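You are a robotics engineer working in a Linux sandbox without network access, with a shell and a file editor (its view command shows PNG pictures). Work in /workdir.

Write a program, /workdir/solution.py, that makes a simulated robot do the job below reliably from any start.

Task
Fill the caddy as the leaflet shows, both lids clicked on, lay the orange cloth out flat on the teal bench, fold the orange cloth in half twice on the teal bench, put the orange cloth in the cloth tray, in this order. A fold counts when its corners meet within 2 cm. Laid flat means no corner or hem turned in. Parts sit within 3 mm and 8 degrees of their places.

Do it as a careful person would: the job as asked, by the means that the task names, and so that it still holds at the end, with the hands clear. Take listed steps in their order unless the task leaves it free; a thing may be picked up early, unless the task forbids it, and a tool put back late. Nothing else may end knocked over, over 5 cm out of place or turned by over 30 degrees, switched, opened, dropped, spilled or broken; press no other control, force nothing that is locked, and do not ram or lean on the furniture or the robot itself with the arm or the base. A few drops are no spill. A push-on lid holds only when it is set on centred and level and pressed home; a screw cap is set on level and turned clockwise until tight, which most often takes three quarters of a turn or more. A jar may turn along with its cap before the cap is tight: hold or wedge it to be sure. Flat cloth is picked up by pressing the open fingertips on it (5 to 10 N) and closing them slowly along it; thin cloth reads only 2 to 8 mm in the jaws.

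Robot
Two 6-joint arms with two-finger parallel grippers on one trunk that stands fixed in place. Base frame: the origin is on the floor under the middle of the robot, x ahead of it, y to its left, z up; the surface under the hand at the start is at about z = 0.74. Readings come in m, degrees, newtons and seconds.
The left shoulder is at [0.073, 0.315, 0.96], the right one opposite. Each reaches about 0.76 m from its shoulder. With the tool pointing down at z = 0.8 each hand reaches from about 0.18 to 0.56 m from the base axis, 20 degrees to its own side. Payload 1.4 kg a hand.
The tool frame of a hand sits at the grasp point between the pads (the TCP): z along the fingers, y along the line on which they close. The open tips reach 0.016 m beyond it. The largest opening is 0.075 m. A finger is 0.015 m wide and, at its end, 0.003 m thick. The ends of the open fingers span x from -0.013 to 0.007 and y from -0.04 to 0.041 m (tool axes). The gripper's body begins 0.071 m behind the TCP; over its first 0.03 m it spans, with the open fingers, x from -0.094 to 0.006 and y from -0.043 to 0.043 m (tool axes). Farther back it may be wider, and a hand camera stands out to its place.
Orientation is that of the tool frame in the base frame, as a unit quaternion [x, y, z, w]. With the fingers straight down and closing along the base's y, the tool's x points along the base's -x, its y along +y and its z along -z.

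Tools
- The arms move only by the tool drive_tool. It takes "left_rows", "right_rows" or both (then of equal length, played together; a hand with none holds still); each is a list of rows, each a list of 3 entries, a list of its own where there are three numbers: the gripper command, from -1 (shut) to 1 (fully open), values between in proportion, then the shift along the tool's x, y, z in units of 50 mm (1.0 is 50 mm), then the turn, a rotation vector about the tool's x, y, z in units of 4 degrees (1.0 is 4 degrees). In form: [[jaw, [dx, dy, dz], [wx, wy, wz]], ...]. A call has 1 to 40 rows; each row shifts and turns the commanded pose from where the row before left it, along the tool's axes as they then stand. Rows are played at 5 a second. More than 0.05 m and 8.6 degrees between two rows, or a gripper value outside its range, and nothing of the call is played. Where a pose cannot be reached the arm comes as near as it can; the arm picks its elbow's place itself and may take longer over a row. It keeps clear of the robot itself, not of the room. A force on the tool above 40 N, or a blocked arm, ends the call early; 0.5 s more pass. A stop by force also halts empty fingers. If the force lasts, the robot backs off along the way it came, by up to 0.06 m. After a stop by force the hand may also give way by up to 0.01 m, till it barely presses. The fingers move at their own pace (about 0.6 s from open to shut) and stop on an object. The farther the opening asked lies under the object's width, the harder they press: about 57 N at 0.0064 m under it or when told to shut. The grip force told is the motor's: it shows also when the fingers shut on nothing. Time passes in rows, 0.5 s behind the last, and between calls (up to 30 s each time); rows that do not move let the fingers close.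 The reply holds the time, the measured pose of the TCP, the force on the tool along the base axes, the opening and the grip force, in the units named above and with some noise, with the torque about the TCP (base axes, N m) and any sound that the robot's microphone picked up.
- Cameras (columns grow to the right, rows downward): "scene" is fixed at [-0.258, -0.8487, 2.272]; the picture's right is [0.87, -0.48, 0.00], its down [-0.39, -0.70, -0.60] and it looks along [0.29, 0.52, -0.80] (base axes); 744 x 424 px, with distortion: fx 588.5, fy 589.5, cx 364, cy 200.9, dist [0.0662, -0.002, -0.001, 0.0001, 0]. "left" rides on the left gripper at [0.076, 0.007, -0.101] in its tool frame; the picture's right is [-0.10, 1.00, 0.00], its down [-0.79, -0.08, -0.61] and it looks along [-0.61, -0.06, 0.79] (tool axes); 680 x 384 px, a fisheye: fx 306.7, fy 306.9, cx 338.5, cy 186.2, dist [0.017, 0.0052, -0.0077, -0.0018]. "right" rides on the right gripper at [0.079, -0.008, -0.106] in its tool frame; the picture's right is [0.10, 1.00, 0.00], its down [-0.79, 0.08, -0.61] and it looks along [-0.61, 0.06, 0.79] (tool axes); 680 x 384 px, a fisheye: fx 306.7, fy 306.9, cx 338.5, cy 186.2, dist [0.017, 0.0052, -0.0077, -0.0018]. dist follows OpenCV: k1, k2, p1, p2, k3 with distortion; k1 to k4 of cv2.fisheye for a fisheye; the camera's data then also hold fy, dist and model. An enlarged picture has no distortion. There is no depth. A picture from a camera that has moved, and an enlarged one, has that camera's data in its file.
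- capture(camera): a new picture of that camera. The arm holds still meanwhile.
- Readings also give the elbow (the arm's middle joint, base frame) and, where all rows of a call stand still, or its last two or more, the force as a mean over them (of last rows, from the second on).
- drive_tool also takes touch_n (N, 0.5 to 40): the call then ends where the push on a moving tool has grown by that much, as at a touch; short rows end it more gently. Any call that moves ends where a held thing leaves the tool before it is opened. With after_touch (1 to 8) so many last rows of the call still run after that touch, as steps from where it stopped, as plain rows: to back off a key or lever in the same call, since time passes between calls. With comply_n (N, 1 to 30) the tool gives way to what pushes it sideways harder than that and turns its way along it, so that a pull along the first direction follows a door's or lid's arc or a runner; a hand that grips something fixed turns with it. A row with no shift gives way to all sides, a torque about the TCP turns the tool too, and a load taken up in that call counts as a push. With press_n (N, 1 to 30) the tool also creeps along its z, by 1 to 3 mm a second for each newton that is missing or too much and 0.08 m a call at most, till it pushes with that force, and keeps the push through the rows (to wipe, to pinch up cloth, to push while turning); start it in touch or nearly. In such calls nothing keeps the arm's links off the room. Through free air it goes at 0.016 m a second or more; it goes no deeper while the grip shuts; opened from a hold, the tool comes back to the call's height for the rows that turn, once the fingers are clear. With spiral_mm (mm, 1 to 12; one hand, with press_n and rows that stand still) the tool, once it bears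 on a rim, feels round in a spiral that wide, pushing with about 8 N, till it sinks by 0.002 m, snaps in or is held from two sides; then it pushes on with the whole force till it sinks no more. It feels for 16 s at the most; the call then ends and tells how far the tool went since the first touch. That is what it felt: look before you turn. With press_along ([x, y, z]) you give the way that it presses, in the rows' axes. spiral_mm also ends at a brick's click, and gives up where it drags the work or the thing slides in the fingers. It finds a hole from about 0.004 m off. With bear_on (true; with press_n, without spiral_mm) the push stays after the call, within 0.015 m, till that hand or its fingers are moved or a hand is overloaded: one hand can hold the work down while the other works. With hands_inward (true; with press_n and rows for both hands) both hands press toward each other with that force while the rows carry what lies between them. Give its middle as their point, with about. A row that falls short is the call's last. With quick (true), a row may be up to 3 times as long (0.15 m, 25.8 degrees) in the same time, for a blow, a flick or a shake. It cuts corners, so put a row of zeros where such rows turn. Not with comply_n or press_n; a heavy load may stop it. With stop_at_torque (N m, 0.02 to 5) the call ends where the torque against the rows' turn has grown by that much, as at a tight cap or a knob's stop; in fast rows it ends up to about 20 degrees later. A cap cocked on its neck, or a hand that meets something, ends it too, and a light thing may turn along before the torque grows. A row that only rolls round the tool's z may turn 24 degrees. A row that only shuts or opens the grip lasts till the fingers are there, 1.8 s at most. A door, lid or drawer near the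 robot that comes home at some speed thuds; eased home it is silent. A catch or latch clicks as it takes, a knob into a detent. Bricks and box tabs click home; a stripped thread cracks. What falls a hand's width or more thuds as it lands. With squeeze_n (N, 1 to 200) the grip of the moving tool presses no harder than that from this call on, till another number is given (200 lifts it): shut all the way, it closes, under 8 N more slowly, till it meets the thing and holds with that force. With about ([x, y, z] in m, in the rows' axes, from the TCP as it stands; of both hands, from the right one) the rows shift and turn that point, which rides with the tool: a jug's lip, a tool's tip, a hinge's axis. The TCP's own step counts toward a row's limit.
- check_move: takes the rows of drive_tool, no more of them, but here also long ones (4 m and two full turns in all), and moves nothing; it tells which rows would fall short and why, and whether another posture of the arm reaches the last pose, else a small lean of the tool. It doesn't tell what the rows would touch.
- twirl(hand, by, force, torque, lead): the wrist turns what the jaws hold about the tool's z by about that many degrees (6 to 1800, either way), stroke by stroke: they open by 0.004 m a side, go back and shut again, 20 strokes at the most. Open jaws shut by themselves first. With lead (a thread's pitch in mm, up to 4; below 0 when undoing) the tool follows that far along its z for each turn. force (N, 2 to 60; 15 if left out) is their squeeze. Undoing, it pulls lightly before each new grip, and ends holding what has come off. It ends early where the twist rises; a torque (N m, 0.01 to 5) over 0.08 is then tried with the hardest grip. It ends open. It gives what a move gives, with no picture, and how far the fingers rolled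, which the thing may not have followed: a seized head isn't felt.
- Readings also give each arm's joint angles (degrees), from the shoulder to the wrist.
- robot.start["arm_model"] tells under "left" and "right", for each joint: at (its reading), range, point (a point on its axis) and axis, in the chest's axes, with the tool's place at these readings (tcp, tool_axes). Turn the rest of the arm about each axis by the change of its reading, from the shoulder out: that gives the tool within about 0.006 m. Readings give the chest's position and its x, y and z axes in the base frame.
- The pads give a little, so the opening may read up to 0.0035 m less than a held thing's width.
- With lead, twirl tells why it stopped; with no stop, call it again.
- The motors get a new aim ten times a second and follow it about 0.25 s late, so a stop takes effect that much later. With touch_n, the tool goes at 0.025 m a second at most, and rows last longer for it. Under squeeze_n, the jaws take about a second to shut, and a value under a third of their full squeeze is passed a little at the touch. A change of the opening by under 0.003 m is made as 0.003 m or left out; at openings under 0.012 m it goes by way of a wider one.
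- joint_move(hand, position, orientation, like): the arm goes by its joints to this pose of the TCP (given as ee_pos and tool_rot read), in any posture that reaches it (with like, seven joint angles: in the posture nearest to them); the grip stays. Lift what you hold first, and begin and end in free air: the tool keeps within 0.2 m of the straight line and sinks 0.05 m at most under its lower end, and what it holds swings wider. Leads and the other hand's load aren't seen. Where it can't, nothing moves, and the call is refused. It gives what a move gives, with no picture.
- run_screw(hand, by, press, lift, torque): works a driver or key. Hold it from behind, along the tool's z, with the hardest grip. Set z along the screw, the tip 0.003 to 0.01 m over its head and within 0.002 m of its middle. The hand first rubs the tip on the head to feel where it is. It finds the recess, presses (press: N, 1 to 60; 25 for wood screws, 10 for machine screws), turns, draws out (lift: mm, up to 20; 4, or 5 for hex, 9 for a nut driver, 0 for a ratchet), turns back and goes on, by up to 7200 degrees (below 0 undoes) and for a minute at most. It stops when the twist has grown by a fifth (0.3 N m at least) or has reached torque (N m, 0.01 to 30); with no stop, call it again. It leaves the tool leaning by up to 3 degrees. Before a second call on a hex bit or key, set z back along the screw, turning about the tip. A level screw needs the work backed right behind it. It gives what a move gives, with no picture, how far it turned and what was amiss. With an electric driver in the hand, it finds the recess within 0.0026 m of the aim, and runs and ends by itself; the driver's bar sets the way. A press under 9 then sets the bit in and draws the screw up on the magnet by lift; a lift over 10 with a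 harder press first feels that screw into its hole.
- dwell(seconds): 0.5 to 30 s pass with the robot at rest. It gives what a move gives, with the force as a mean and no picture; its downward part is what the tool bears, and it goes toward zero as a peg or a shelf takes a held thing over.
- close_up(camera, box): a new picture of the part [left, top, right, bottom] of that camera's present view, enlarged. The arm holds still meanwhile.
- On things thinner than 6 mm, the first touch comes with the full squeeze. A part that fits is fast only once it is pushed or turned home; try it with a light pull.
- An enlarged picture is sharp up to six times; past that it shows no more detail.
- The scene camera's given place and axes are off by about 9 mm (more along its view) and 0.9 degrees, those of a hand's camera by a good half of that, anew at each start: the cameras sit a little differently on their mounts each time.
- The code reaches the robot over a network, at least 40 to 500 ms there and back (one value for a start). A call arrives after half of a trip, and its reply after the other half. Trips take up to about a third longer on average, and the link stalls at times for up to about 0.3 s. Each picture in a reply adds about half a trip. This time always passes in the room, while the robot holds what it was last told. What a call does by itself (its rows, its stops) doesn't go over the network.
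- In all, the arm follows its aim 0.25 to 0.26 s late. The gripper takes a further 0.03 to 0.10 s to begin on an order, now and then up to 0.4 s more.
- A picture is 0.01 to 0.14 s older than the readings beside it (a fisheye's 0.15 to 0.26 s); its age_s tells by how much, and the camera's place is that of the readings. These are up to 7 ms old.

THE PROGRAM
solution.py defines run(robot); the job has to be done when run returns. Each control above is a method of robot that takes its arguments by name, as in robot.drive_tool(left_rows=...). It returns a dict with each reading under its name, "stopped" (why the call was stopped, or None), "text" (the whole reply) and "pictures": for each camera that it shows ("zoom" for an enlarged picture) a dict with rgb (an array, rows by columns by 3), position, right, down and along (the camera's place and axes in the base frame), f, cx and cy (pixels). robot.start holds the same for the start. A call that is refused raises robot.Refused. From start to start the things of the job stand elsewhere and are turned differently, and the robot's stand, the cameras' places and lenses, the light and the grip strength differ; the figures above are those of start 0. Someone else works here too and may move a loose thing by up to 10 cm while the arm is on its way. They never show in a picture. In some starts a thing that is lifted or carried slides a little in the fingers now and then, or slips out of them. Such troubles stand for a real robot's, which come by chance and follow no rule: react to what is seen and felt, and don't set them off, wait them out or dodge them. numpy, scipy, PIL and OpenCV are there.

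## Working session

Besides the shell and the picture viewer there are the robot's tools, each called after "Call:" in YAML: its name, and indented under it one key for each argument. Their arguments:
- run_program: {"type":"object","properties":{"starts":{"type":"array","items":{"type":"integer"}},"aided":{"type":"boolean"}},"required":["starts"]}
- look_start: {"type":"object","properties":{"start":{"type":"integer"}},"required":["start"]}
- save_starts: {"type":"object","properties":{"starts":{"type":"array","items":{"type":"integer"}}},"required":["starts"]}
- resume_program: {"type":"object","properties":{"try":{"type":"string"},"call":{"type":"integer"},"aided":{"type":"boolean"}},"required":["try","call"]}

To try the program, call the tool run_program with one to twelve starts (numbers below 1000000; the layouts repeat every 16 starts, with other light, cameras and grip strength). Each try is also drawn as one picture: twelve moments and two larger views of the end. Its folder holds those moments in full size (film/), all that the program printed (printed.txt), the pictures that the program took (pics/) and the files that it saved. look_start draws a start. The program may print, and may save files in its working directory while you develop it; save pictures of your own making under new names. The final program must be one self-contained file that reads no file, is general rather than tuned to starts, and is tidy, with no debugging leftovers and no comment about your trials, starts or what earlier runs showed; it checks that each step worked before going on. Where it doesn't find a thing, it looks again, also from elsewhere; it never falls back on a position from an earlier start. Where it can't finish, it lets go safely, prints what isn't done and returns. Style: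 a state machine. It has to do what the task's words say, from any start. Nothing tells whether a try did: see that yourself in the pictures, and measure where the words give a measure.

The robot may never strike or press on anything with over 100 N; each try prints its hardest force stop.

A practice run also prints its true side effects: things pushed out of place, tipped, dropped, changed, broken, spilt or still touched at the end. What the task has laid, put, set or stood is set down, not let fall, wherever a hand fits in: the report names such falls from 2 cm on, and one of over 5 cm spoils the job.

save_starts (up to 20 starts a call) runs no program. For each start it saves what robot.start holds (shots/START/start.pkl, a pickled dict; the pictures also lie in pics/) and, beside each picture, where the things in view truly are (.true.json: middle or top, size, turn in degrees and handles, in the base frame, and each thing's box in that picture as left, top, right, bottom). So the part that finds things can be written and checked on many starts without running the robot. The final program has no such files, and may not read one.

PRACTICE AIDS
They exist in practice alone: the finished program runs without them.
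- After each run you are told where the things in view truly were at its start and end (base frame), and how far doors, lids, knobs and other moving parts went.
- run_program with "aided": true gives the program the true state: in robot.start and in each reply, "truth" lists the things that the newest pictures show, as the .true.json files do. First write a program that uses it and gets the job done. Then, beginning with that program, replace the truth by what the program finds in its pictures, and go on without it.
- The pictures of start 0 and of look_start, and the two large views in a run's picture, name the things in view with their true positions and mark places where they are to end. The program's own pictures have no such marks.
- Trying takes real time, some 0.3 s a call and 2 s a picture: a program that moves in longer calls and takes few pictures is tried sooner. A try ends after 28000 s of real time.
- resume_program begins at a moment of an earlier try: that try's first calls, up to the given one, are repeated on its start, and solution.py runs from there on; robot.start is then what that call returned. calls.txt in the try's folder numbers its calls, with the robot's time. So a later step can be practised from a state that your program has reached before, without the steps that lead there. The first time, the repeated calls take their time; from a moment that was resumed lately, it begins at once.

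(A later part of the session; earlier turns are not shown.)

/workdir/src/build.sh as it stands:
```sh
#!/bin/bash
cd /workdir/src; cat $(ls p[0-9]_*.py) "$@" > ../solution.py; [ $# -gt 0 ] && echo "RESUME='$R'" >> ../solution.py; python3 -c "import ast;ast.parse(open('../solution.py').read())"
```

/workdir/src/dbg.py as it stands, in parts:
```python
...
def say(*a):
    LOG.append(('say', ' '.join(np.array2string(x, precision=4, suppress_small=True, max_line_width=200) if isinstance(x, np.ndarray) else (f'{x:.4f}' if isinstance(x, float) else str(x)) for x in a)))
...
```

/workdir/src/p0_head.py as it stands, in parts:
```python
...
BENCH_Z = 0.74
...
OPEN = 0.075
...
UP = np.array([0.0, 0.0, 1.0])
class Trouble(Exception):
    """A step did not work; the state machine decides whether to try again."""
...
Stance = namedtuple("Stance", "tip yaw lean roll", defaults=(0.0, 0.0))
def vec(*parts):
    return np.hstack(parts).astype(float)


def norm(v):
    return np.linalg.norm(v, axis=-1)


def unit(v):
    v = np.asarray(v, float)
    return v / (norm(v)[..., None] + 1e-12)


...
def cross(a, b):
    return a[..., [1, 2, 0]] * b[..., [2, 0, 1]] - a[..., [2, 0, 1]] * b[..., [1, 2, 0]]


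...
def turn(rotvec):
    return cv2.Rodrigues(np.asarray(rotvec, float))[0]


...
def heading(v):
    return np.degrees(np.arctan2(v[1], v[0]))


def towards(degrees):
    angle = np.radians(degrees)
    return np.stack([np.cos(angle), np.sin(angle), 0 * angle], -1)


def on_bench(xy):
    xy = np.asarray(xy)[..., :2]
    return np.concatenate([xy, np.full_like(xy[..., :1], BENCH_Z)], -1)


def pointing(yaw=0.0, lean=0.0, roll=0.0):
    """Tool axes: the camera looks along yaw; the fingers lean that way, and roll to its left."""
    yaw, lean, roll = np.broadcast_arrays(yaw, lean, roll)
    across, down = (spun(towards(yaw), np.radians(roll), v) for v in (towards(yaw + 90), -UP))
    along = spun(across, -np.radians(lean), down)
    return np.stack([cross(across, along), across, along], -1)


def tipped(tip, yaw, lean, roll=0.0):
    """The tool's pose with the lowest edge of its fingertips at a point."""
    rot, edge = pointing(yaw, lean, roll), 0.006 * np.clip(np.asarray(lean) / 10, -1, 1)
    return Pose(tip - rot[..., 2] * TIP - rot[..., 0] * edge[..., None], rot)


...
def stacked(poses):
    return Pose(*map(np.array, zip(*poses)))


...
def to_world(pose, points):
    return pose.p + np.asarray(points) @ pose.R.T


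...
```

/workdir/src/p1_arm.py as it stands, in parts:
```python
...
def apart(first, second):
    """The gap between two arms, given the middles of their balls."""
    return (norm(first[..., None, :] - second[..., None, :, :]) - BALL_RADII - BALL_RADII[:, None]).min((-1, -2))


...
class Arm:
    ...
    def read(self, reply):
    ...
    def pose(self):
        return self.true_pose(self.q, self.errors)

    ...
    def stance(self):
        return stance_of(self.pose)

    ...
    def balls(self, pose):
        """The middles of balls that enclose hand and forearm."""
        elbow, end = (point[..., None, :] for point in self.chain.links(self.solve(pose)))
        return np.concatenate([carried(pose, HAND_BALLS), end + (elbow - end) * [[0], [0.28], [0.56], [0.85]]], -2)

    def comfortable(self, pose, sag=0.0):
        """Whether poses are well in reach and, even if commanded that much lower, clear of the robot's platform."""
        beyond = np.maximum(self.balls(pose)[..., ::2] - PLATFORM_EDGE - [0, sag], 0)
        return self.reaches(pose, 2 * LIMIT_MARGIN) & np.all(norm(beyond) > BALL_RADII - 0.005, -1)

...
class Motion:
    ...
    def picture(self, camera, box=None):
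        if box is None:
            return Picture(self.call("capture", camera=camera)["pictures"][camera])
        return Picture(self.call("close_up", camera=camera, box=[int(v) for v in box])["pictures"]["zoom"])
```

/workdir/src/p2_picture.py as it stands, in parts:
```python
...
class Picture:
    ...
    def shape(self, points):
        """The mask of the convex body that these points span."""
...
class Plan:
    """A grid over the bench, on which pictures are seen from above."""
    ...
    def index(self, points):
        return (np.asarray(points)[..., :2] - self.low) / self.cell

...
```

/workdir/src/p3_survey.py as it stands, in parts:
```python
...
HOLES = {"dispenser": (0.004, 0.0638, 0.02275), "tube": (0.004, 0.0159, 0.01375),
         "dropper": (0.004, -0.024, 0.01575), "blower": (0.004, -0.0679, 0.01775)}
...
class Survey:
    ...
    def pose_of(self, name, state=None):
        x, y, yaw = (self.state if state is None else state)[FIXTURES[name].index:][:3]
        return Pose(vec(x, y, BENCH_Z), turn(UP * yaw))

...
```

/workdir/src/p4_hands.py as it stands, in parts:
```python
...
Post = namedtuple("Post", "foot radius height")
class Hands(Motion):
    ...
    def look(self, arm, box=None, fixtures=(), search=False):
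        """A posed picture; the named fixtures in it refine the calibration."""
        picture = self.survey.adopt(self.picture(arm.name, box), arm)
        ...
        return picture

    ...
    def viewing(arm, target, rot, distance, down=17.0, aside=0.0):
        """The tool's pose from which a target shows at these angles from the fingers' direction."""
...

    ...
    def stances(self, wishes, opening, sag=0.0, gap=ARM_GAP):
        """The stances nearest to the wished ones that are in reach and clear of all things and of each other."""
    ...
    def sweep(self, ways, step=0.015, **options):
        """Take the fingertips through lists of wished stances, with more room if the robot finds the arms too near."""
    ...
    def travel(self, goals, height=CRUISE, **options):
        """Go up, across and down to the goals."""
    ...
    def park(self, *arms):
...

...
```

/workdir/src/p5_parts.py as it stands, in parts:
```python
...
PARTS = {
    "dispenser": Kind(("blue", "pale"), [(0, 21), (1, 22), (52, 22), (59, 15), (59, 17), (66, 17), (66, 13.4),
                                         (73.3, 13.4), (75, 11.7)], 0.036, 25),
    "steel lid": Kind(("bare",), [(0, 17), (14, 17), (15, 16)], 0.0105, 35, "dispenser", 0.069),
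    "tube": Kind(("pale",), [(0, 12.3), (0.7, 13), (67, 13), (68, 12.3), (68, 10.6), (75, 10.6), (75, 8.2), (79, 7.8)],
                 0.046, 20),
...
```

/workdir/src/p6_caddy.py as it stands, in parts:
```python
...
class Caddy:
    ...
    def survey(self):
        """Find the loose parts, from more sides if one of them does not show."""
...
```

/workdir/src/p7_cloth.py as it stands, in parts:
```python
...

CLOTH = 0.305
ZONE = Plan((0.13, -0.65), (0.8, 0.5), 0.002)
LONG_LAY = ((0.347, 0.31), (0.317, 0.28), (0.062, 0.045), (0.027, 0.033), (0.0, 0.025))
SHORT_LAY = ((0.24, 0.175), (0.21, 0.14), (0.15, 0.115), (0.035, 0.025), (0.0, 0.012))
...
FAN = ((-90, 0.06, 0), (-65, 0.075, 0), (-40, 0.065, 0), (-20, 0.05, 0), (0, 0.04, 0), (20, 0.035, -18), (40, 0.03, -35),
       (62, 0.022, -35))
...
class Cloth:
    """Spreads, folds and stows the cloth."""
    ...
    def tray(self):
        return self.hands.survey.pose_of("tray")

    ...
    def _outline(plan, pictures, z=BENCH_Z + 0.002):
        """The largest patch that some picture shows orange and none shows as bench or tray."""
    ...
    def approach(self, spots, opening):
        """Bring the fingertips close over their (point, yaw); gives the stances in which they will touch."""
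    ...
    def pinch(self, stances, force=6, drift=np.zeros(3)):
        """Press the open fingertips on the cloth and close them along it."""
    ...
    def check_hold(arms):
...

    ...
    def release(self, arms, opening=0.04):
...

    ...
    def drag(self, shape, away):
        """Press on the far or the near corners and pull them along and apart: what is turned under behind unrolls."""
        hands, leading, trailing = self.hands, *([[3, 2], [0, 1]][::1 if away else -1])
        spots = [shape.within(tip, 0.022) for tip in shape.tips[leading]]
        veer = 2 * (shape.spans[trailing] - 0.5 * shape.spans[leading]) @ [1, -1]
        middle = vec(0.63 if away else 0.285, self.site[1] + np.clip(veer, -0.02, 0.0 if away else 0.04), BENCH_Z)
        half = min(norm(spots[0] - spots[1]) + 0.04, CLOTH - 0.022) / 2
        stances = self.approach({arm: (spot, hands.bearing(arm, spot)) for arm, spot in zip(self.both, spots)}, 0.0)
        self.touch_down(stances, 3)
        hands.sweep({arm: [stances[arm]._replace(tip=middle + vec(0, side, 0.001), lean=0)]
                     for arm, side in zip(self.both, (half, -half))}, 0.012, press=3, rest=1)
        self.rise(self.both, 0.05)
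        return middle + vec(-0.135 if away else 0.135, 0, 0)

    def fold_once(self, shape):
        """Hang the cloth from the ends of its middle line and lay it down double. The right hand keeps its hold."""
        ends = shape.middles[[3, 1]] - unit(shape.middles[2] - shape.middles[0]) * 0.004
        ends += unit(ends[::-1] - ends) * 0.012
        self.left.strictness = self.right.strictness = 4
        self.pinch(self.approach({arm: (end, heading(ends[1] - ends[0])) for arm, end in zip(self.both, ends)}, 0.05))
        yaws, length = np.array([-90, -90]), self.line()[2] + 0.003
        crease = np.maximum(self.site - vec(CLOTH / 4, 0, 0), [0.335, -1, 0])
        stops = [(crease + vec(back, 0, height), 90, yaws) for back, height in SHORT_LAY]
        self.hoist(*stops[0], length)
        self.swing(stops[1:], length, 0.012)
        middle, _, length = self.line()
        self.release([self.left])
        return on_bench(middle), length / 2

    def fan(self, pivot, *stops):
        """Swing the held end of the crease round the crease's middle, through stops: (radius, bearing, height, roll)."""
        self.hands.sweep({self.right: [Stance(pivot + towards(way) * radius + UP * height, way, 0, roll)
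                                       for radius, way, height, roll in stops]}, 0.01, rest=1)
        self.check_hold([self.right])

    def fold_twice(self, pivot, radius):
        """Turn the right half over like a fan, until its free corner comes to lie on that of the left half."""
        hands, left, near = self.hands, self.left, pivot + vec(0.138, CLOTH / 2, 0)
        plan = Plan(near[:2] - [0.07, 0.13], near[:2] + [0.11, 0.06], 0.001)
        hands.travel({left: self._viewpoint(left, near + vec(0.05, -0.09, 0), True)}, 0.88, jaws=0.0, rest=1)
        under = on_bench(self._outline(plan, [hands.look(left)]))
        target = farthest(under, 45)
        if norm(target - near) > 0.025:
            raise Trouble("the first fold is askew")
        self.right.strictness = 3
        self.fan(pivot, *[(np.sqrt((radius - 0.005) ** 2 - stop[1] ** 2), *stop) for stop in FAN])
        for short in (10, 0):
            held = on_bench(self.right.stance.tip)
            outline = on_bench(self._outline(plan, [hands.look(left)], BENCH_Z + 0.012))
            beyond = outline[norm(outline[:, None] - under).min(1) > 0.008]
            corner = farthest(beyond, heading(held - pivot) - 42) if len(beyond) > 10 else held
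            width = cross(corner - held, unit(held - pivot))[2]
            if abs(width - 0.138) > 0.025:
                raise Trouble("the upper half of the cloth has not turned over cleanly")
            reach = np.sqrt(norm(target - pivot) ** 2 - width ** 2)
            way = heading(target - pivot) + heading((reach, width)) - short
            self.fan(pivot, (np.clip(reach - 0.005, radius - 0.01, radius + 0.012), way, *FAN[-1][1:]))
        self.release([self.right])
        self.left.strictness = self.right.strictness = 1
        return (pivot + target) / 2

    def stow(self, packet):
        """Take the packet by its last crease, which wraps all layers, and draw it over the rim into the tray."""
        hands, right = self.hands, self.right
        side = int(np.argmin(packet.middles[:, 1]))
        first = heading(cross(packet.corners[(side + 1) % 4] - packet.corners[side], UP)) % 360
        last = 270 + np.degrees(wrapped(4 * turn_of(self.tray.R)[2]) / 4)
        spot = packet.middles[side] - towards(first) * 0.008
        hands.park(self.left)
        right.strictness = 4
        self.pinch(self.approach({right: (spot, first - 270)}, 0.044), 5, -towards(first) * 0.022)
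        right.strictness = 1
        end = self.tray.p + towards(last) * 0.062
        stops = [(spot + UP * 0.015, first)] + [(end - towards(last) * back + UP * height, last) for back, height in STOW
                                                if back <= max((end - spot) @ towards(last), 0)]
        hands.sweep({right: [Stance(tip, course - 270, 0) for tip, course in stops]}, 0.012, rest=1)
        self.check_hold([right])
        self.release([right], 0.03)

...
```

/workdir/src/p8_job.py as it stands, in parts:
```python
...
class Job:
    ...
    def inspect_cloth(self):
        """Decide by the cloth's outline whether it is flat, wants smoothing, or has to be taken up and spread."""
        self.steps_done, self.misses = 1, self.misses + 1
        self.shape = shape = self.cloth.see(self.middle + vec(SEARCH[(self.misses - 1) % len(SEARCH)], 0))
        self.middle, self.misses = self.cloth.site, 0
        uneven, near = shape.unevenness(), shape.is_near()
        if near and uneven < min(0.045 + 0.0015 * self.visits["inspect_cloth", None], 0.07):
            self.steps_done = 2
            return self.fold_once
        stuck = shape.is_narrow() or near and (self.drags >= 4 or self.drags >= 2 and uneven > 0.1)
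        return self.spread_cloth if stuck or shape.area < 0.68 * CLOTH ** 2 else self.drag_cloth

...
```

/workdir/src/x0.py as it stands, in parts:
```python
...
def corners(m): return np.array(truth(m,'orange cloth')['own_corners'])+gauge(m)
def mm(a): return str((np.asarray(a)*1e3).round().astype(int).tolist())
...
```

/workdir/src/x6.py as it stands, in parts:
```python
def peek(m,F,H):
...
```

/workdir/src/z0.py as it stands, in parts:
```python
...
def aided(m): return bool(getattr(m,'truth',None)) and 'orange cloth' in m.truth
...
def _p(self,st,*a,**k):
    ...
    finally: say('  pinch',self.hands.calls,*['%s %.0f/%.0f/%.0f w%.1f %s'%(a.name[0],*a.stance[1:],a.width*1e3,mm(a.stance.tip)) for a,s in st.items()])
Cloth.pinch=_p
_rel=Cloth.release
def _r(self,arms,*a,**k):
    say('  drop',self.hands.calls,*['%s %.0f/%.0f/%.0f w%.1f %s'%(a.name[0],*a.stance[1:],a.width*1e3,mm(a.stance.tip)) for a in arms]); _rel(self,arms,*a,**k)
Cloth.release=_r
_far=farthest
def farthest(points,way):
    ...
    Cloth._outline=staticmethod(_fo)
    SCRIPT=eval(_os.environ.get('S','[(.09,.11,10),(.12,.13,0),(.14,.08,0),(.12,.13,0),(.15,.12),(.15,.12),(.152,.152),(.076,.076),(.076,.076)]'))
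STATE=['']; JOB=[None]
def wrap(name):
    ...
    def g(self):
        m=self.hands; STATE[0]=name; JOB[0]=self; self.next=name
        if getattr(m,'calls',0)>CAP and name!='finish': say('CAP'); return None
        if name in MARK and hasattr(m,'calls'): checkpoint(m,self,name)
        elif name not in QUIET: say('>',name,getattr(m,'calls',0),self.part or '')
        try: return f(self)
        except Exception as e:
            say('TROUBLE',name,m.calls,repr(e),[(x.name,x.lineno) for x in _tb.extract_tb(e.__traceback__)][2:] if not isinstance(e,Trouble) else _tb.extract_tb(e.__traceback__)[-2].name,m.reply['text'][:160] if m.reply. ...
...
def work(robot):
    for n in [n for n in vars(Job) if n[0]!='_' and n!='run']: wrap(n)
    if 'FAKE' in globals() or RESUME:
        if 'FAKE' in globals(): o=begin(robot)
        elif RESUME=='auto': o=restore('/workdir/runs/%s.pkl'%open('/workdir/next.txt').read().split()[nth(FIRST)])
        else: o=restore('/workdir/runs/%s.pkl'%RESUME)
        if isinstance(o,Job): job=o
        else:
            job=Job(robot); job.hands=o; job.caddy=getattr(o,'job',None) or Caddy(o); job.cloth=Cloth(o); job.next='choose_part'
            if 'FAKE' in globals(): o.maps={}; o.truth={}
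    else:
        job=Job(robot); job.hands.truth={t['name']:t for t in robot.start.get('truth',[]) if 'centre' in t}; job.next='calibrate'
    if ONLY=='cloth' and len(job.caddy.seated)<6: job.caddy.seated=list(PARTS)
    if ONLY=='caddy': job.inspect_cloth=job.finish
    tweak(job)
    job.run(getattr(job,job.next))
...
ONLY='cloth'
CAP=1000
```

View /workdir/v/a.png

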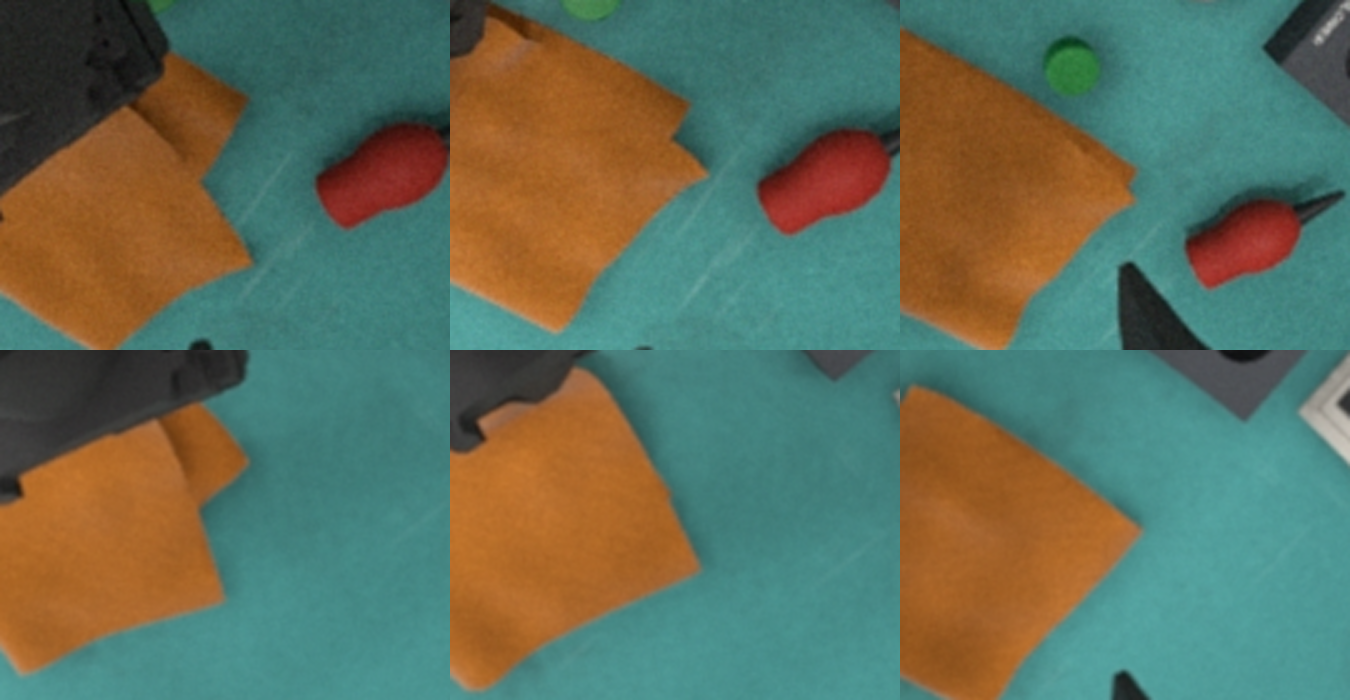

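```bash
cd /workdir/src; cp p7_cloth.py old7i.txt; python3 - <<'E'
s=open('p7_cloth.py').read()
a=s.index("    def fan(self"); b=s.index("    def stow(self")
s=s[:a]+'''    def fan(self, pivot, *stops):
        """Swing the held end of the crease round the crease's middle, through stops: (radius, bearing, height, roll)."""
        self.hands.sweep({self.right: [self._fanned(pivot, *stop) for stop in stops]}, 0.01, rest=1)
        self.check_hold([self.right])

    @staticmethod
    def _fanned(pivot, radius, way, height, roll):
        return Stance(pivot + towards(way) * radius + UP * height, way, 0, roll)

    def _overhead(self, target, last):
        """A pose of the left hand that looks steeply down on a point and leaves the right one room up to its last pose."""
        left, right = self.both
        others = right.balls(stacked([right.pose, last]))
        for slant, distance, yaw, roll in itertools.product((0, 6, 12, 20, 30), (0.36, 0.42), (-90, -60, -115), (25, 10, 40)):
            goal = self.hands.viewing(left, target, pointing(yaw, slant - 20, roll), distance, 20, -roll)
            if left.comfortable(goal) and apart(left.balls(goal), others).min() > 0.03:
                return goal
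        raise Trouble("there is no view of the cloth's corners")

    def fold_twice(self, pivot, radius):
        """Turn the right half over like a fan, until its free corner comes to lie on that of the left half."""
        hands, left, right, near = self.hands, self.left, self.right, pivot + vec(0.138, CLOTH / 2, 0)
        plan = Plan(near[:2] - [0.07, 0.13], near[:2] + [0.11, 0.06], 0.001)
        hands.park(left)
        right.strictness = 3
        self.fan(pivot, *[(np.sqrt((radius - 0.005) ** 2 - stop[1] ** 2), *stop) for stop in FAN])
        last = tipped(*self._fanned(pivot, radius, 88, *FAN[-1][1:]))
        hands.travel({left: self._overhead(near + vec(0.015, -0.025, 0), last)}, jaws=OPEN, rest=1)
        outline = on_bench(self._outline(plan, [hands.look(left)], BENCH_Z + 0.006))
        target, corner = farthest(outline[norm(outline - near) < 0.035], 45), farthest(outline, 10)
        held = on_bench(right.stance.tip)
        if norm(target - near) > 0.025 or abs(cross(corner - held, unit(held - pivot))[2] - 0.138) > 0.025:
            raise Trouble("the upper half of the cloth has not turned over cleanly")
        for short in (10, 3, 0, 0):
            held, goal = on_bench(right.stance.tip) - pivot, turn(-UP * np.radians(short)) @ (target - pivot)
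            along, width = (corner - pivot) @ unit(held), cross(corner - pivot, unit(held))[2]
            reach = np.sqrt(norm(goal) ** 2 - width ** 2)
            way, out = heading(goal) + heading((reach, width)), np.clip(norm(held) + reach - along, radius - 0.012, radius + 0.016)
            self.fan(pivot, (out, way, *FAN[-1][1:]))
            outline = on_bench(self._outline(plan, [hands.look(left)], BENCH_Z + 0.008))
            corner = pivot + goal
            beyond = outline[((outline - target).max(1) > 0.003) & (norm(outline - corner) < 0.03)]
            if len(beyond) > 3:
                corner = farthest(beyond, way - 42)
            if not short and norm(corner - target) < 0.005:
                break
        self.release([right])
        left.strictness = right.strictness = 1
        return (pivot + target) / 2

'''+s[b:]
s=s.replace('''shape.middles[0]) * 0.004
''','''shape.middles[0]) * 0.001
''')
s=s.replace('''        self.pinch(self.approach({arm: (end, heading(ends[1] - ends[0])) for arm, end in zip(self.both, ends)}, 0.05))
''','''        stances = self.approach({arm: (end, heading(ends[1] - ends[0])) for arm, end in zip(self.both, ends)}, 0.05)
        self.pinch({arm: stance._replace(roll=-UNSAG) for arm, stance in stances.items()})
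''')
s=s.replace("CLOTH = 0.305\n","CLOTH = 0.305\nUNSAG = 0.6\n")
s=s.replace("np.clip(veer, -0.02, 0.0 if away else 0.04)","(np.clip(veer, -0.015, 0) if away else np.clip(veer, 0, 0.04))")
open('p7_cloth.py','w').write(s)
s=open('p8_job.py').read()
s=s.replace("        if near and uneven < min(","        placed = near and shape.middles[1, 1] > self.cloth.tray.p[1] + 0.135\n        if placed and uneven < min(")
open('p8_job.py','w').write(s)
s=open('z0.py').read()
a=s.index("_far=farthest"); b=s.index("    SCRIPT=eval")
s=s[:a]+'''def rel(m,P):
    c=corners(m)-P; return mm(c)
_far=farthest
def farthest(points,way):
    r=_far(points,way); m=JOB[0].hands
    if STATE[0]=='fold_again': say('     seen',m.calls,mm((r-JOB[0].crease[0])[:2]))
    return r
_ol=Cloth._outline
def _lo(plan,pictures,*a):
    m=JOB[0].hands
    if STATE[0]=='fold_again':
        P=JOB[0].crease[0]; say('  far',m.calls,'held',mm((m.right.stance.tip-P)),'%.0f/%.0f/%.0f'%m.right.stance[1:],'cam',mm(pictures[0].pose.p-P),rel(m,P) if aided(m) and 'FAKE' not in globals() else '')
    return _ol(plan,pictures,*a)
Cloth._outline=staticmethod(_lo)
if 'FAKE' in globals():
    def _fo(plan,pictures,z=0):
        if plan is ZONE: return _ol(plan,pictures)
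        m=JOB[0].hands; P=JOB[0].crease[0]; h=on_bench(m.right.stance.tip); w=heading(h-P)
        say('  far',m.calls,'held',mm((m.right.stance.tip-P)),'%.0f/%.0f/%.0f'%m.right.stance[1:],'cam',mm(pictures[0].pose.p-P))
        return np.vstack([np.linspace(c,c-d,50) for c in ((h+towards(w)*.01+towards(w-90)*.136)[:2],(P+[.138,.152,0])[:2]) for d in ([.1,0],[0,.1])])
    Cloth._outline=staticmethod(_fo)
'''+s[b:]
s=s.replace("Cloth.pinch=_p\n","""def peek(self,tag):
    m=self.hands
    if aided(m) and 'FAKE' not in globals() and PEEK:
        r=m.reply; m.picture('right'); m.reply=r; c=corners(m); say('  peek',tag,m.calls,mm(m.right.stance.tip),mm(c-UP*BENCH_Z))
PEEK=True
def _p2(self,st,*a,**k):
    _p(self,st,*a,**k)
    if STATE[0] in('stow_cloth','fold_once'): peek(self,'pinched')
Cloth.pinch=_p2
_td=Cloth.touch_down
def _t(self,*a):
    _td(self,*a)
    if STATE[0]=='stow_cloth': peek(self,'down')
Cloth.touch_down=_t
""")
s=s.replace("for a in arms]); _rel(self,arms,*a,**k)","for a in arms])\n    if STATE[0]=='stow_cloth': peek(self,'laid')\n    _rel(self,arms,*a,**k)")
s=s.replace("job.caddy.seated=list(PARTS)\n","job.caddy.seated=list(PARTS); job.cloth_only=True\n")
s=s.replace("        if getattr(m,'calls',0)>CAP","        if name=='inspect_cloth' and getattr(self,'cloth_only',0): m.posts={n:Post(to_world(m.survey.pose_of('caddy'),vec(x,y,.006)),r,.1) for n,(x,y,r) in HOLES.items()}\n        if getattr(m,'calls',0)>CAP")
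s=s.replace("CAP=1000","CAP=300")
open('z0.py','w').write(s)
E
R= ./build.sh dbg.py x0.py z0.py; cd ../dev; for xy in .54,0 .54,.1 .54,.2 .44,.1 .49,.05; do S='[(.152,.152),(.076,.076),(.076,.076)]' XY=$xy G="TROU|EXC|UNR|calls|far|done" W=150 bash dry.sh 0 | tr '|' '\n'; done
```

```text
== 0
The job is done. 
 calls 57 t 135 
   far 54 held [65, 121, 22] 62/-0/-35 cam [167, 206, 427] 
   far 56 held [27, 141, 22] 79/-0/-35 cam [167, 206, 427] 
   far 58 held [9, 143, 22] 86/-0/-35 cam [167, 206, 427] 
   far 60 held [2, 144, 22] 89/-0/-35 cam [167, 206, 427] 
 
== 0
UNREACHABLE 48 right [0.416426   0.01800305 0.73338491] 
 UNREACHABLE 48 right [0.416426   0.0204475  0.73338491] 
 UNREACHABLE 49 right [0.416426   0.0204475  0.73338491] 
 UNREACHABLE 49 right [0.416426   0.0204475  0.73338491] 
 The job is done. 
 calls 60 t 151 
   far 55 held [66, 123, 23] 62/16/-35 cam [133, 141, 373] 
   far 57 held [27, 142, 23] 79/8/-35 cam [133, 141, 373] 
   far 59 held [9, 143, 22] 86/4/-35 cam [133, 141, 373] 
   far 61 held [2, 145, 23] 89/0/-35 cam [133, 141, 373] 
 
== 0
UNREACHABLE 48 right [0.40792147 0.10906375 0.72512488] 
 UNREACHABLE 48 right [0.40792147 0.11150819 0.72512488] 
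 UNREACHABLE 49 right [0.40792147 0.11150819 0.72512488] 
 UNREACHABLE 49 right [0.40792147 0.11150819 0.72512488] 
 The job is done. 
 calls 60 t 152 
   far 57 held [65, 121, 22] 62/36/-35 cam [129, 132, 373] 
   far 59 held [26, 141, 22] 80/28/-35 cam [129, 132, 373] 
   far 61 held [9, 144, 22] 87/24/-35 cam [129, 132, 373] 
   far 63 held [1, 144, 22] 90/24/-35 cam [129, 132, 373] 
 
== 0
The job is done. 
 calls 59 t 145 
   far 54 held [65, 122, 23] 62/16/-35 cam [133, 141, 373] 
   far 56 held [26, 142, 23] 79/4/-35 cam [133, 141, 373] 
   far 58 held [9, 144, 22] 87/0/-35 cam [133, 141, 373] 
   far 60 held [1, 144, 22] 90/-0/-35 cam [133, 141, 373] 
 
== 0
The job is done. 
 calls 58 t 142 
   far 54 held [66, 123, 23] 62/4/-35 cam [148, 169, 372] 
   far 56 held [26, 141, 22] 80/-0/-35 cam [148, 169, 372] 
   far 58 held [9, 143, 22] 87/-0/-35 cam [148, 169, 372] 
   far 60 held [1, 144, 22] 90/-0/-35 cam [148, 169, 372] 
 
```

Call:
run_program:
  starts: [1,3,5,8,13,14,6,7,10,12]
  aided: true

```text
start 1: the program ran to its end; ended at 635 s after 267 calls; force stops 0; side effects: none; picture: runs/099_start1/film.png
truly, at the start (base frame, m): blue pump dispenser middle [0.416, 0.452, 0.777], turned 177.0 degrees; white swab tube middle [0.296, 0.358, 0.779], turned -49.0 degrees; yellow cleaner dropper middle [0.304, 0.156, 0.785], turned 48.0 degrees; red dust blower middle [0.551, 0.014, 0.79], turned 11.0 degrees; steel dispenser lid middle [0.439, 0.17, 0.747], turned -7.0 degrees; green tube lid middle [0.417, 0.09, 0.747], turned 67.0 degrees; orange cloth middle [0.488, -0.067, 0.758], its own corners [[0.516, -0.044, 0.741], [0.54, -0.117, 0.741], [0.363, -0.075, 0.741], [0.423, 0.065, 0.742]], 31% lying open; teal bench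 top [0.54, 0.0, 0.74], turned -90.0 degrees; cloth tray top [0.435, -0.4, 0.744], turned -90.0 degrees; cleaning caddy middle [0.535, 0.26, 0.753], turned -90.0 degrees
truly, at the end (base frame, m): blue pump dispenser middle [0.416, 0.452, 0.777], turned 177.0 degrees; white swab tube middle [0.296, 0.358, 0.779], turned -49.0 degrees; yellow cleaner dropper middle [0.304, 0.156, 0.785], turned 48.0 degrees; red dust blower middle [0.609, 0.095, 0.761], turned -175.0 degrees; steel dispenser lid middle [0.439, 0.17, 0.747], turned -7.0 degrees; green tube lid middle [0.415, 0.096, 0.747], turned 62.0 degrees; orange cloth middle [0.429, -0.403, 0.748], its own corners [[0.497, -0.322, 0.755], [0.488, -0.341, 0.75], [0.496, -0.315, 0.745], [0.491, -0.314, 0.748]], 26% lying open; teal bench top [0.54, 0.0, 0.74], turned -90.0 degrees; cloth tray top [0.435, -0.4, 0.744], turned -90.0 degrees; cloth tray middle [0.435, -0.4, 0.752], turned -90.0 degrees; cleaning caddy middle [0.535, 0.26, 0.753], turned -90.0 degrees
The job is done.

start 3: the program ran to its end; ended at 736 s after 306 calls; force stops 0; side effects: none; picture: runs/099_start3/film.png
truly, at the start (base frame, m): blue pump dispenser middle [0.459, 0.192, 0.777], turned -39.0 degrees; white swab tube middle [0.457, 0.419, 0.779], turned -93.0 degrees; yellow cleaner dropper middle [0.38, 0.205, 0.785], turned 100.0 degrees; red dust blower middle [0.35, 0.496, 0.79], turned -162.0 degrees; steel dispenser lid middle [0.316, 0.15, 0.747], turned -175.0 degrees; green tube lid middle [0.361, 0.384, 0.747], turned -82.0 degrees; orange cloth middle [0.509, 0.019, 0.757], its own corners [[0.547, 0.072, 0.741], [0.597, 0.004, 0.74], [0.432, -0.038, 0.741], [0.386, 0.119, 0.743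]], 33% lying open; teal bench top [0.54, 0.1, 0.74], turned -90.0 degrees; cloth tray top [0.435, -0.3, 0.744], turned -90.0 degrees; cleaning caddy middle [0.535, 0.36, 0.753], turned -90.0 degrees; cloth tray middle [0.435, -0.3, 0.752], turned -90.0 degrees
truly, at the end (base frame, m): blue pump dispenser middle [0.459, 0.192, 0.777], turned -39.0 degrees; white swab tube middle [0.457, 0.419, 0.779], turned -93.0 degrees; yellow cleaner dropper middle [0.381, 0.205, 0.785], turned 100.0 degrees; red dust blower middle [0.35, 0.496, 0.79], turned -162.0 degrees; steel dispenser lid middle [0.32, 0.172, 0.747], turned 160.0 degrees; green tube lid middle [0.361, 0.384, 0.747], turned -82.0 degrees; orange cloth middle [0.432, -0.005, 0.742], its own corners [[0.304, -0.148, 0.749], [0.284, 0.152, 0.746], [0.594, 0.146, 0.741], [0.581, -0.161, 0.749]], 96% lying open; teal bench top [0.54, 0.1, 0.74], turned -90.0 degrees; cloth tray top [0.435, -0.3, 0.744], turned -90.0 degrees; cloth tray middle [0.435, -0.3, 0.752], turned -90.0 degrees; cleaning caddy middle [0.535, 0.36, 0.753], turned -90.0 degrees
spread_cloth: the cloth is not in the fingers
spread_cloth: a move was stopped: stopped in row 17 (left hand): the held thing left the tool; the commanded pose is now the measured one
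spread_cloth: the cloth is not in the fingers

start 5: the program ran to its end; ended at 596 s after 243 calls; force stops 0; side effects: none; picture: runs/099_start5/film.png
truly, at the start (base frame, m): blue pump dispenser middle [0.544, 0.119, 0.777], turned 45.0 degrees; white swab tube middle [0.347, 0.195, 0.779], turned -102.0 degrees; yellow cleaner dropper middle [0.405, 0.437, 0.785], turned 56.0 degrees; red dust blower middle [0.414, 0.531, 0.79], turned 111.0 degrees; steel dispenser lid middle [0.29, 0.25, 0.747], turned 168.0 degrees; green tube lid middle [0.53, 0.195, 0.747], turned -175.0 degrees; orange cloth middle [0.479, -0.048, 0.754], its own corners [[0.51, -0.014, 0.741], [0.559, -0.058, 0.74], [0.375, -0.083, 0.741], [0.394, 0.066, 0.741]], 35% lying open; teal bench top [0.54, 0.1, 0.74], turned -90.0 degrees; cloth tray top [0.435, -0.3, 0.744], turned -90.0 degrees; cleaning caddy middle [0.535, 0.36, 0.753], turned -90.0 degrees; cloth tray middle [0.435, -0.3, 0.752], turned -90.0 degrees
truly, at the end (base frame, m): blue pump dispenser middle [0.629, 0.095, 0.762], turned 64.0 degrees; white swab tube middle [0.298, 0.211, 0.753], turned -108.0 degrees; yellow cleaner dropper middle [0.405, 0.437, 0.785], turned 56.0 degrees; steel dispenser lid middle [0.29, 0.25, 0.747], turned 168.0 degrees; green tube lid middle [0.53, 0.195, 0.747], turned -175.0 degrees; orange cloth middle [0.422, -0.298, 0.748], its own corners [[0.489, -0.214, 0.755], [0.479, -0.234, 0.76], [0.483, -0.217, 0.745], [0.487, -0.212, 0.745]], 26% lying open; teal bench top [0.54, 0.1, 0.74], turned -90.0 degrees; cloth tray top [0.435, -0.3, 0.744], turned -90.0 degrees; cloth tray middle [0.435, -0.3, 0.752], turned -90.0 degrees; cleaning caddy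 middle [0.535, 0.36, 0.753], turned -90.0 degrees
spread_cloth: the cloth is not in the fingers
The job is done.

start 8: the program ran to its end; ended at 826 s after 313 calls; force stops 0; side effects: none; picture: runs/099_start8/film.png
truly, at the start (base frame, m): blue pump dispenser middle [0.388, 0.235, 0.777], turned -68.0 degrees; white swab tube middle [0.254, 0.307, 0.779], turned 134.0 degrees; yellow cleaner dropper middle [0.346, 0.366, 0.785], turned -122.0 degrees; red dust blower middle [0.467, 0.152, 0.79], turned 127.0 degrees; steel dispenser lid middle [0.299, 0.154, 0.747], turned 71.0 degrees; green tube lid middle [0.482, 0.479, 0.747], turned 112.0 degrees; orange cloth middle [0.379, -0.032, 0.758], its own corners [[0.409, -0.001, 0.741], [0.431, -0.084, 0.74], [0.26, -0.059, 0.741], [0.309, 0.101, 0.743]], 31% lying open; teal bench top [0.49, 0.05, 0.74], turned -90.0 degrees; cloth tray top [0.385, -0.35, 0.744], turned -90.0 degrees; cleaning caddy middle [0.485, 0.31, 0.753], turned -90.0 degrees; cloth tray middle [0.385, -0.35, 0.752], turned -90.0 degrees; leaflet middle [0.674, 0.42, 0.873], turned -92.0 degrees
truly, at the end (base frame, m): blue pump dispenser middle [0.388, 0.235, 0.777], turned -68.0 degrees; white swab tube middle [0.254, 0.307, 0.779], turned 134.0 degrees; red dust blower middle [0.467, 0.152, 0.79], turned 127.0 degrees; steel dispenser lid middle [0.299, 0.154, 0.747], turned 71.0 degrees; green tube lid middle [0.482, 0.479, 0.747], turned 112.0 degrees; orange cloth middle [0.547, -0.037, 0.747], its own corners [[0.382, -0.139, 0.753], [0.607, -0.196, 0.759], [0.549, 0.049, 0.741], [0.546, -0.023, 0.741]], 57% lying open; teal bench top [0.49, 0.05, 0.74], turned -90.0 degrees; cloth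 tray top [0.385, -0.35, 0.744], turned -90.0 degrees; cleaning caddy middle [0.485, 0.31, 0.753], turned -90.0 degrees; cloth tray middle [0.385, -0.35, 0.752], turned -90.0 degrees; leaflet middle [0.674, 0.42, 0.873], turned -92.0 degrees
inspect_tray: the cloth is not wholly in the tray
inspect_packet: the cloth's corners do not meet
inspect_packet: the cloth's corners do not meet
inspect_packet: the cloth's corners do not meet
spread_cloth: the cloth is not in the fingers

start 13: the program ran to its end; ended at 432 s after 171 calls; force stops 0; side effects: none; picture: runs/099_start13/film.png
truly, at the start (base frame, m): blue pump dispenser middle [0.263, 0.338, 0.777], turned -93.0 degrees; white swab tube middle [0.331, 0.197, 0.779], turned 113.0 degrees; yellow cleaner dropper middle [0.427, 0.521, 0.785], turned 60.0 degrees; red dust blower middle [0.327, 0.395, 0.79], turned 13.0 degrees; steel dispenser lid middle [0.269, 0.251, 0.747], turned 61.0 degrees; green tube lid middle [0.214, 0.118, 0.747], turned -151.0 degrees; orange cloth middle [0.417, 0.025, 0.759], its own corners [[0.458, 0.048, 0.741], [0.475, -0.031, 0.741], [0.311, 0.048, 0.741], [0.368, 0.17, 0.742]], 31% lying open; teal bench top [0.44, 0.1, 0.74], turned -90.0 degrees; cloth tray top [0.335, -0.3, 0.744], turned -90.0 degrees; cleaning caddy middle [0.435, 0.36, 0.753], turned -90.0 degrees; cloth tray middle [0.335, -0.3, 0.752], turned -90.0 degrees; leaflet middle [0.605, 0.484, 0.873], turned -91.0 degrees
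truly, at the end (base frame, m): blue pump dispenser middle [0.263, 0.338, 0.777], turned -93.0 degrees; white swab tube middle [0.281, 0.197, 0.753], turned 91.0 degrees; yellow cleaner dropper middle [0.427, 0.521, 0.785], turned 60.0 degrees; red dust blower middle [0.327, 0.395, 0.79], turned 13.0 degrees; steel dispenser lid middle [0.269, 0.251, 0.747], turned 61.0 degrees; green tube lid middle [0.214, 0.118, 0.747], turned -151.0 degrees; orange cloth middle [0.33, -0.318, 0.747], its own corners [[0.39, -0.229, 0.75], [0.402, -0.249, 0.745], [0.407, -0.251, 0.745], [0.389, -0.23, 0.749]], 26% lying open; teal bench top [0.44, 0.1, 0.74], turned -90.0 degrees; cloth tray top [0.335, -0.3, 0.744], turned -90.0 degrees; cloth tray middle [0.335, -0.3, 0.752], turned -90.0 degrees; cleaning caddy middle [0.435, 0.36, 0.753], turned -90.0 degrees; leaflet middle [0.605, 0.484, 0.873], turned -91.0 degrees
The job is done.

start 14: the program ran to its end; ended at 707 s after 305 calls; force stops 0; side effects: none; picture: runs/099_start14/film.png
truly, at the start (base frame, m): blue pump dispenser middle [0.307, 0.104, 0.777], turned -91.0 degrees; white swab tube middle [0.379, 0.205, 0.779], turned 90.0 degrees; yellow cleaner dropper middle [0.391, 0.309, 0.785], turned -110.0 degrees; red dust blower middle [0.54, 0.205, 0.79], turned -93.0 degrees; steel dispenser lid middle [0.349, 0.377, 0.747], turned 105.0 degrees; green tube lid middle [0.326, 0.322, 0.747], turned 30.0 degrees; orange cloth middle [0.497, -0.021, 0.757], its own corners [[0.519, 0.03, 0.741], [0.576, -0.033, 0.74], [0.404, -0.067, 0.741], [0.369, 0.066, 0.743]], 32% lying open; teal bench top [0.54, 0.1, 0.74], turned -90.0 degrees; cloth tray top [0.435, -0.3, 0.744],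 turned -90.0 degrees; cleaning caddy middle [0.535, 0.36, 0.753], turned -90.0 degrees; cloth tray middle [0.435, -0.3, 0.752], turned -90.0 degrees
truly, at the end (base frame, m): blue pump dispenser middle [0.288, 0.101, 0.777], turned -96.0 degrees; white swab tube middle [0.379, 0.205, 0.779], turned 90.0 degrees; yellow cleaner dropper middle [0.391, 0.309, 0.785], turned -110.0 degrees; red dust blower middle [0.539, 0.207, 0.79], turned -100.0 degrees; green tube lid middle [0.326, 0.322, 0.747], turned 30.0 degrees; orange cloth middle [0.443, 0.008, 0.742], its own corners [[0.603, -0.15, 0.741], [0.288, -0.144, 0.75], [0.283, 0.151, 0.741], [0.594, 0.166, 0.746]], 97% lying open; teal bench top [0.54, 0.1, 0.74], turned -90.0 degrees; cloth tray top [0.435, -0.3, 0.744], turned -90.0 degrees; cloth tray middle [0.435, -0.3, 0.752], turned -90.0 degrees; cleaning caddy middle [0.535, 0.36, 0.753], turned -90.0 degrees
spread_cloth: the cloth is not in the fingers

start 6: the program ran to its end; ended at 732 s after 300 calls; force stops 0; side effects: none; picture: runs/099_start6/film.png
truly, at the start (base frame, m): blue pump dispenser middle [0.424, 0.428, 0.777], turned 177.0 degrees; white swab tube middle [0.333, 0.192, 0.779], turned -137.0 degrees; yellow cleaner dropper middle [0.475, 0.171, 0.785], turned -46.0 degrees; red dust blower middle [0.349, 0.48, 0.79], turned -21.0 degrees; steel dispenser lid middle [0.372, 0.347, 0.747], turned 35.0 degrees; green tube lid middle [0.326, 0.286, 0.747], turned -139.0 degrees; orange cloth middle [0.458, -0.004, 0.755], its own corners [[0.511, 0.023, 0.741], [0.515, -0.06, 0.741], [0.336, -0.013, 0.741], [0.41, 0.144, 0.742]], 33% lying open; teal bench top [0.54, 0.1, 0.74], turned -90.0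 degrees; cloth tray top [0.435, -0.3, 0.744], turned -90.0 degrees; cleaning caddy middle [0.535, 0.36, 0.753], turned -90.0 degrees; cloth tray middle [0.435, -0.3, 0.752], turned -90.0 degrees; leaflet middle [0.711, 0.394, 0.873], turned -86.0 degrees
truly, at the end (base frame, m): blue pump dispenser middle [0.424, 0.428, 0.777], turned 177.0 degrees; white swab tube middle [0.382, 0.205, 0.753], turned -74.0 degrees; yellow cleaner dropper middle [0.475, 0.171, 0.785], turned -46.0 degrees; red dust blower middle [0.349, 0.48, 0.79], turned -21.0 degrees; steel dispenser lid middle [0.372, 0.347, 0.747], turned 35.0 degrees; green tube lid middle [0.326, 0.286, 0.747], turned -139.0 degrees; orange cloth middle [0.422, -0.299, 0.749], its own corners [[0.491, -0.219, 0.745], [0.493, -0.216, 0.745], [0.498, -0.219, 0.757], [0.45, -0.262, 0.749]], 26% lying open; teal bench top [0.54, 0.1, 0.74], turned -90.0 degrees; cloth tray top [0.435, -0.3, 0.744], turned -90.0 degrees; cloth tray middle [0.435, -0.3, 0.752], turned -90.0 degrees; cleaning caddy middle [0.535, 0.36, 0.753], turned -90.0 degrees
spread_cloth: the cloth is not in the fingers
spread_cloth: the cloth is not in the fingers
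spread_cloth: the cloth is not in the fingers
The job is done.

start 7: the program ran to its end; ended at 699 s after 310 calls; force stops 0; side effects: cc pump on the floor; picture: runs/099_start7/film.png
truly, at the start (base frame, m): blue pump dispenser middle [0.286, 0.225, 0.777], turned -29.0 degrees; white swab tube middle [0.463, 0.388, 0.779], turned 82.0 degrees; yellow cleaner dropper middle [0.316, 0.483, 0.785], turned -133.0 degrees; red dust blower middle [0.408, 0.314, 0.79], turned -13.0 degrees; steel dispenser lid middle [0.52, 0.656, 0.747], turned 60.0 degrees; green tube lid middle [0.48, 0.232, 0.747], turned 158.0 degrees; orange cloth middle [0.464, 0.045, 0.755], its own corners [[0.491, 0.09, 0.741], [0.543, 0.033, 0.741], [0.398, -0.021, 0.741], [0.34, 0.099, 0.741]], 34% lying open; teal bench top [0.54, 0.2, 0.74], turned -90.0 degrees; cloth tray top [0.435, -0.2, 0.744], turned -90.0 degrees; cloth tray middle [0.435, -0.2, 0.752], turned -90.0 degrees
truly, at the end (base frame, m): blue pump dispenser middle [0.239, 0.769, 0.022], turned -77.0 degrees; white swab tube middle [0.463, 0.388, 0.779], turned 82.0 degrees; yellow cleaner dropper middle [0.316, 0.483, 0.785], turned -133.0 degrees; red dust blower middle [0.408, 0.314, 0.79], turned -13.0 degrees; steel dispenser lid middle [0.52, 0.656, 0.747], turned 60.0 degrees; green tube lid middle [0.501, 0.264, 0.747], turned -112.0 degrees; orange cloth middle [0.419, 0.094, 0.741], its own corners [[0.276, 0.258, 0.749], [0.585, 0.24, 0.741], [0.564, -0.065, 0.741], [0.289, -0.03, 0.741]], 97% lying open; teal bench top [0.54, 0.2, 0.74], turned -90.0 degrees; cloth tray top [0.435, -0.2, 0.744], turned -90.0 degrees; cloth tray middle [0.435, -0.2, 0.752], turned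 -90.0 degrees; cleaning caddy middle [0.535, 0.46, 0.753], turned -90.0 degrees
spread_cloth: the cloth is not in the fingers

start 10: the program ran to its end; ended at 838 s after 317 calls; force stops 1, the hardest at 40 N; side effects: none; picture: runs/099_start10/film.png
truly, at the start (base frame, m): blue pump dispenser middle [0.429, 0.368, 0.777], turned 2.0 degrees; white swab tube middle [0.282, 0.086, 0.779], turned -37.0 degrees; yellow cleaner dropper middle [0.544, 0.446, 0.785], turned -54.0 degrees; red dust blower middle [0.478, 0.061, 0.79], turned -172.0 degrees; steel dispenser lid middle [0.312, 0.393, 0.747], turned 20.0 degrees; green tube lid middle [0.397, 0.09, 0.747], turned -76.0 degrees; orange cloth middle [0.515, -0.117, 0.756], its own corners [[0.534, -0.076, 0.741], [0.592, -0.135, 0.74], [0.421, -0.195, 0.741], [0.396, -0.031, 0.742]], 30% lying open; teal bench top [0.54, 0.0, 0.74], turned -90.0 degrees; cloth tray top [0.435, -0.4, 0.744], turned -90.0 degrees; cleaning caddy middle [0.535, 0.26, 0.753], turned -90.0 degrees; leaflet middle [0.727, 0.286, 0.873], turned -89.0 degrees; cloth tray middle [0.435, -0.4, 0.752], turned -90.0 degrees
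truly, at the end (base frame, m): blue pump dispenser middle [0.429, 0.368, 0.777], turned 2.0 degrees; white swab tube middle [0.281, 0.097, 0.753], turned 63.0 degrees; yellow cleaner dropper middle [0.544, 0.446, 0.785], turned -54.0 degrees; red dust blower middle [0.417, 0.084, 0.761], turned -123.0 degrees; green tube lid middle [0.373, 0.098, 0.747], turned -66.0 degrees; orange cloth middle [0.342, -0.102, 0.753], its own corners [[0.378, -0.047, 0.741], [0.408, -0.051, 0.741], [0.405, -0.042, 0.747], [0.427, -0.06, 0.749]], 20% lying open; teal bench top [0.54, 0.0, 0.74], turned -90.0 degrees; cloth tray top [0.435, -0.4, 0.744], turned -90.0 degrees; cloth tray middle [0.435, -0.4, 0.752], turned -90.0 degrees; cleaning caddy middle [0.535, 0.26, 0.753], turned -90.0 degrees
spread_cloth: the cloth is not in the fingers
spread_cloth: the cloth is not in the fingers
inspect_packet: a move was stopped: out of reach

start 12: the program ran to its end; ended at 602 s after 307 calls; force stops 1, the hardest at 40 N; side effects: none; picture: runs/099_start12/film.png
truly, at the start (base frame, m): blue pump dispenser middle [0.287, 0.403, 0.777], turned 1.0 degrees; white swab tube middle [0.476, 0.091, 0.779], turned -144.0 degrees; yellow cleaner dropper middle [0.287, 0.254, 0.785], turned 0.0 degrees; red dust blower middle [0.446, 0.199, 0.79], turned -69.0 degrees; steel dispenser lid middle [0.358, 0.328, 0.747], turned -155.0 degrees; green tube lid middle [0.465, 0.405, 0.747], turned 152.0 degrees; orange cloth middle [0.415, -0.126, 0.756], its own corners [[0.437, -0.106, 0.749], [0.487, -0.173, 0.74], [0.288, -0.174, 0.741], [0.343, 0.011, 0.742]], 33% lying open; teal bench top [0.54, 0.0, 0.74], turned -90.0 degrees; cloth tray top [0.435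, -0.4, 0.744], turned -90.0 degrees; cleaning caddy middle [0.535, 0.26, 0.753], turned -90.0 degrees; cloth tray middle [0.435, -0.4, 0.752], turned -90.0 degrees
truly, at the end (base frame, m): yellow cleaner dropper middle [0.287, 0.254, 0.785], turned 0.0 degrees; red dust blower middle [0.446, 0.199, 0.79], turned -69.0 degrees; steel dispenser lid middle [0.358, 0.328, 0.747], turned -155.0 degrees; orange cloth middle [0.442, -0.093, 0.744], its own corners [[0.282, 0.057, 0.741], [0.598, 0.065, 0.744], [0.602, -0.235, 0.741], [0.289, -0.258, 0.741]], 97% lying open; teal bench top [0.54, 0.0, 0.74], turned -90.0 degrees; cloth tray top [0.435, -0.4, 0.744], turned -90.0 degrees; cloth tray middle [0.435, -0.4, 0.752], turned -90.0 degrees; cleaning caddy middle [0.535, 0.26, 0.753], turned -90.0 degrees
drag_cloth: a move was stopped: stopped in row 12 (left hand): the force on the tool passed its limit at 40 N (the readings are from after the stop); the commanded pose is now the measured one
spread_cloth: the cloth is not in the fingers
```

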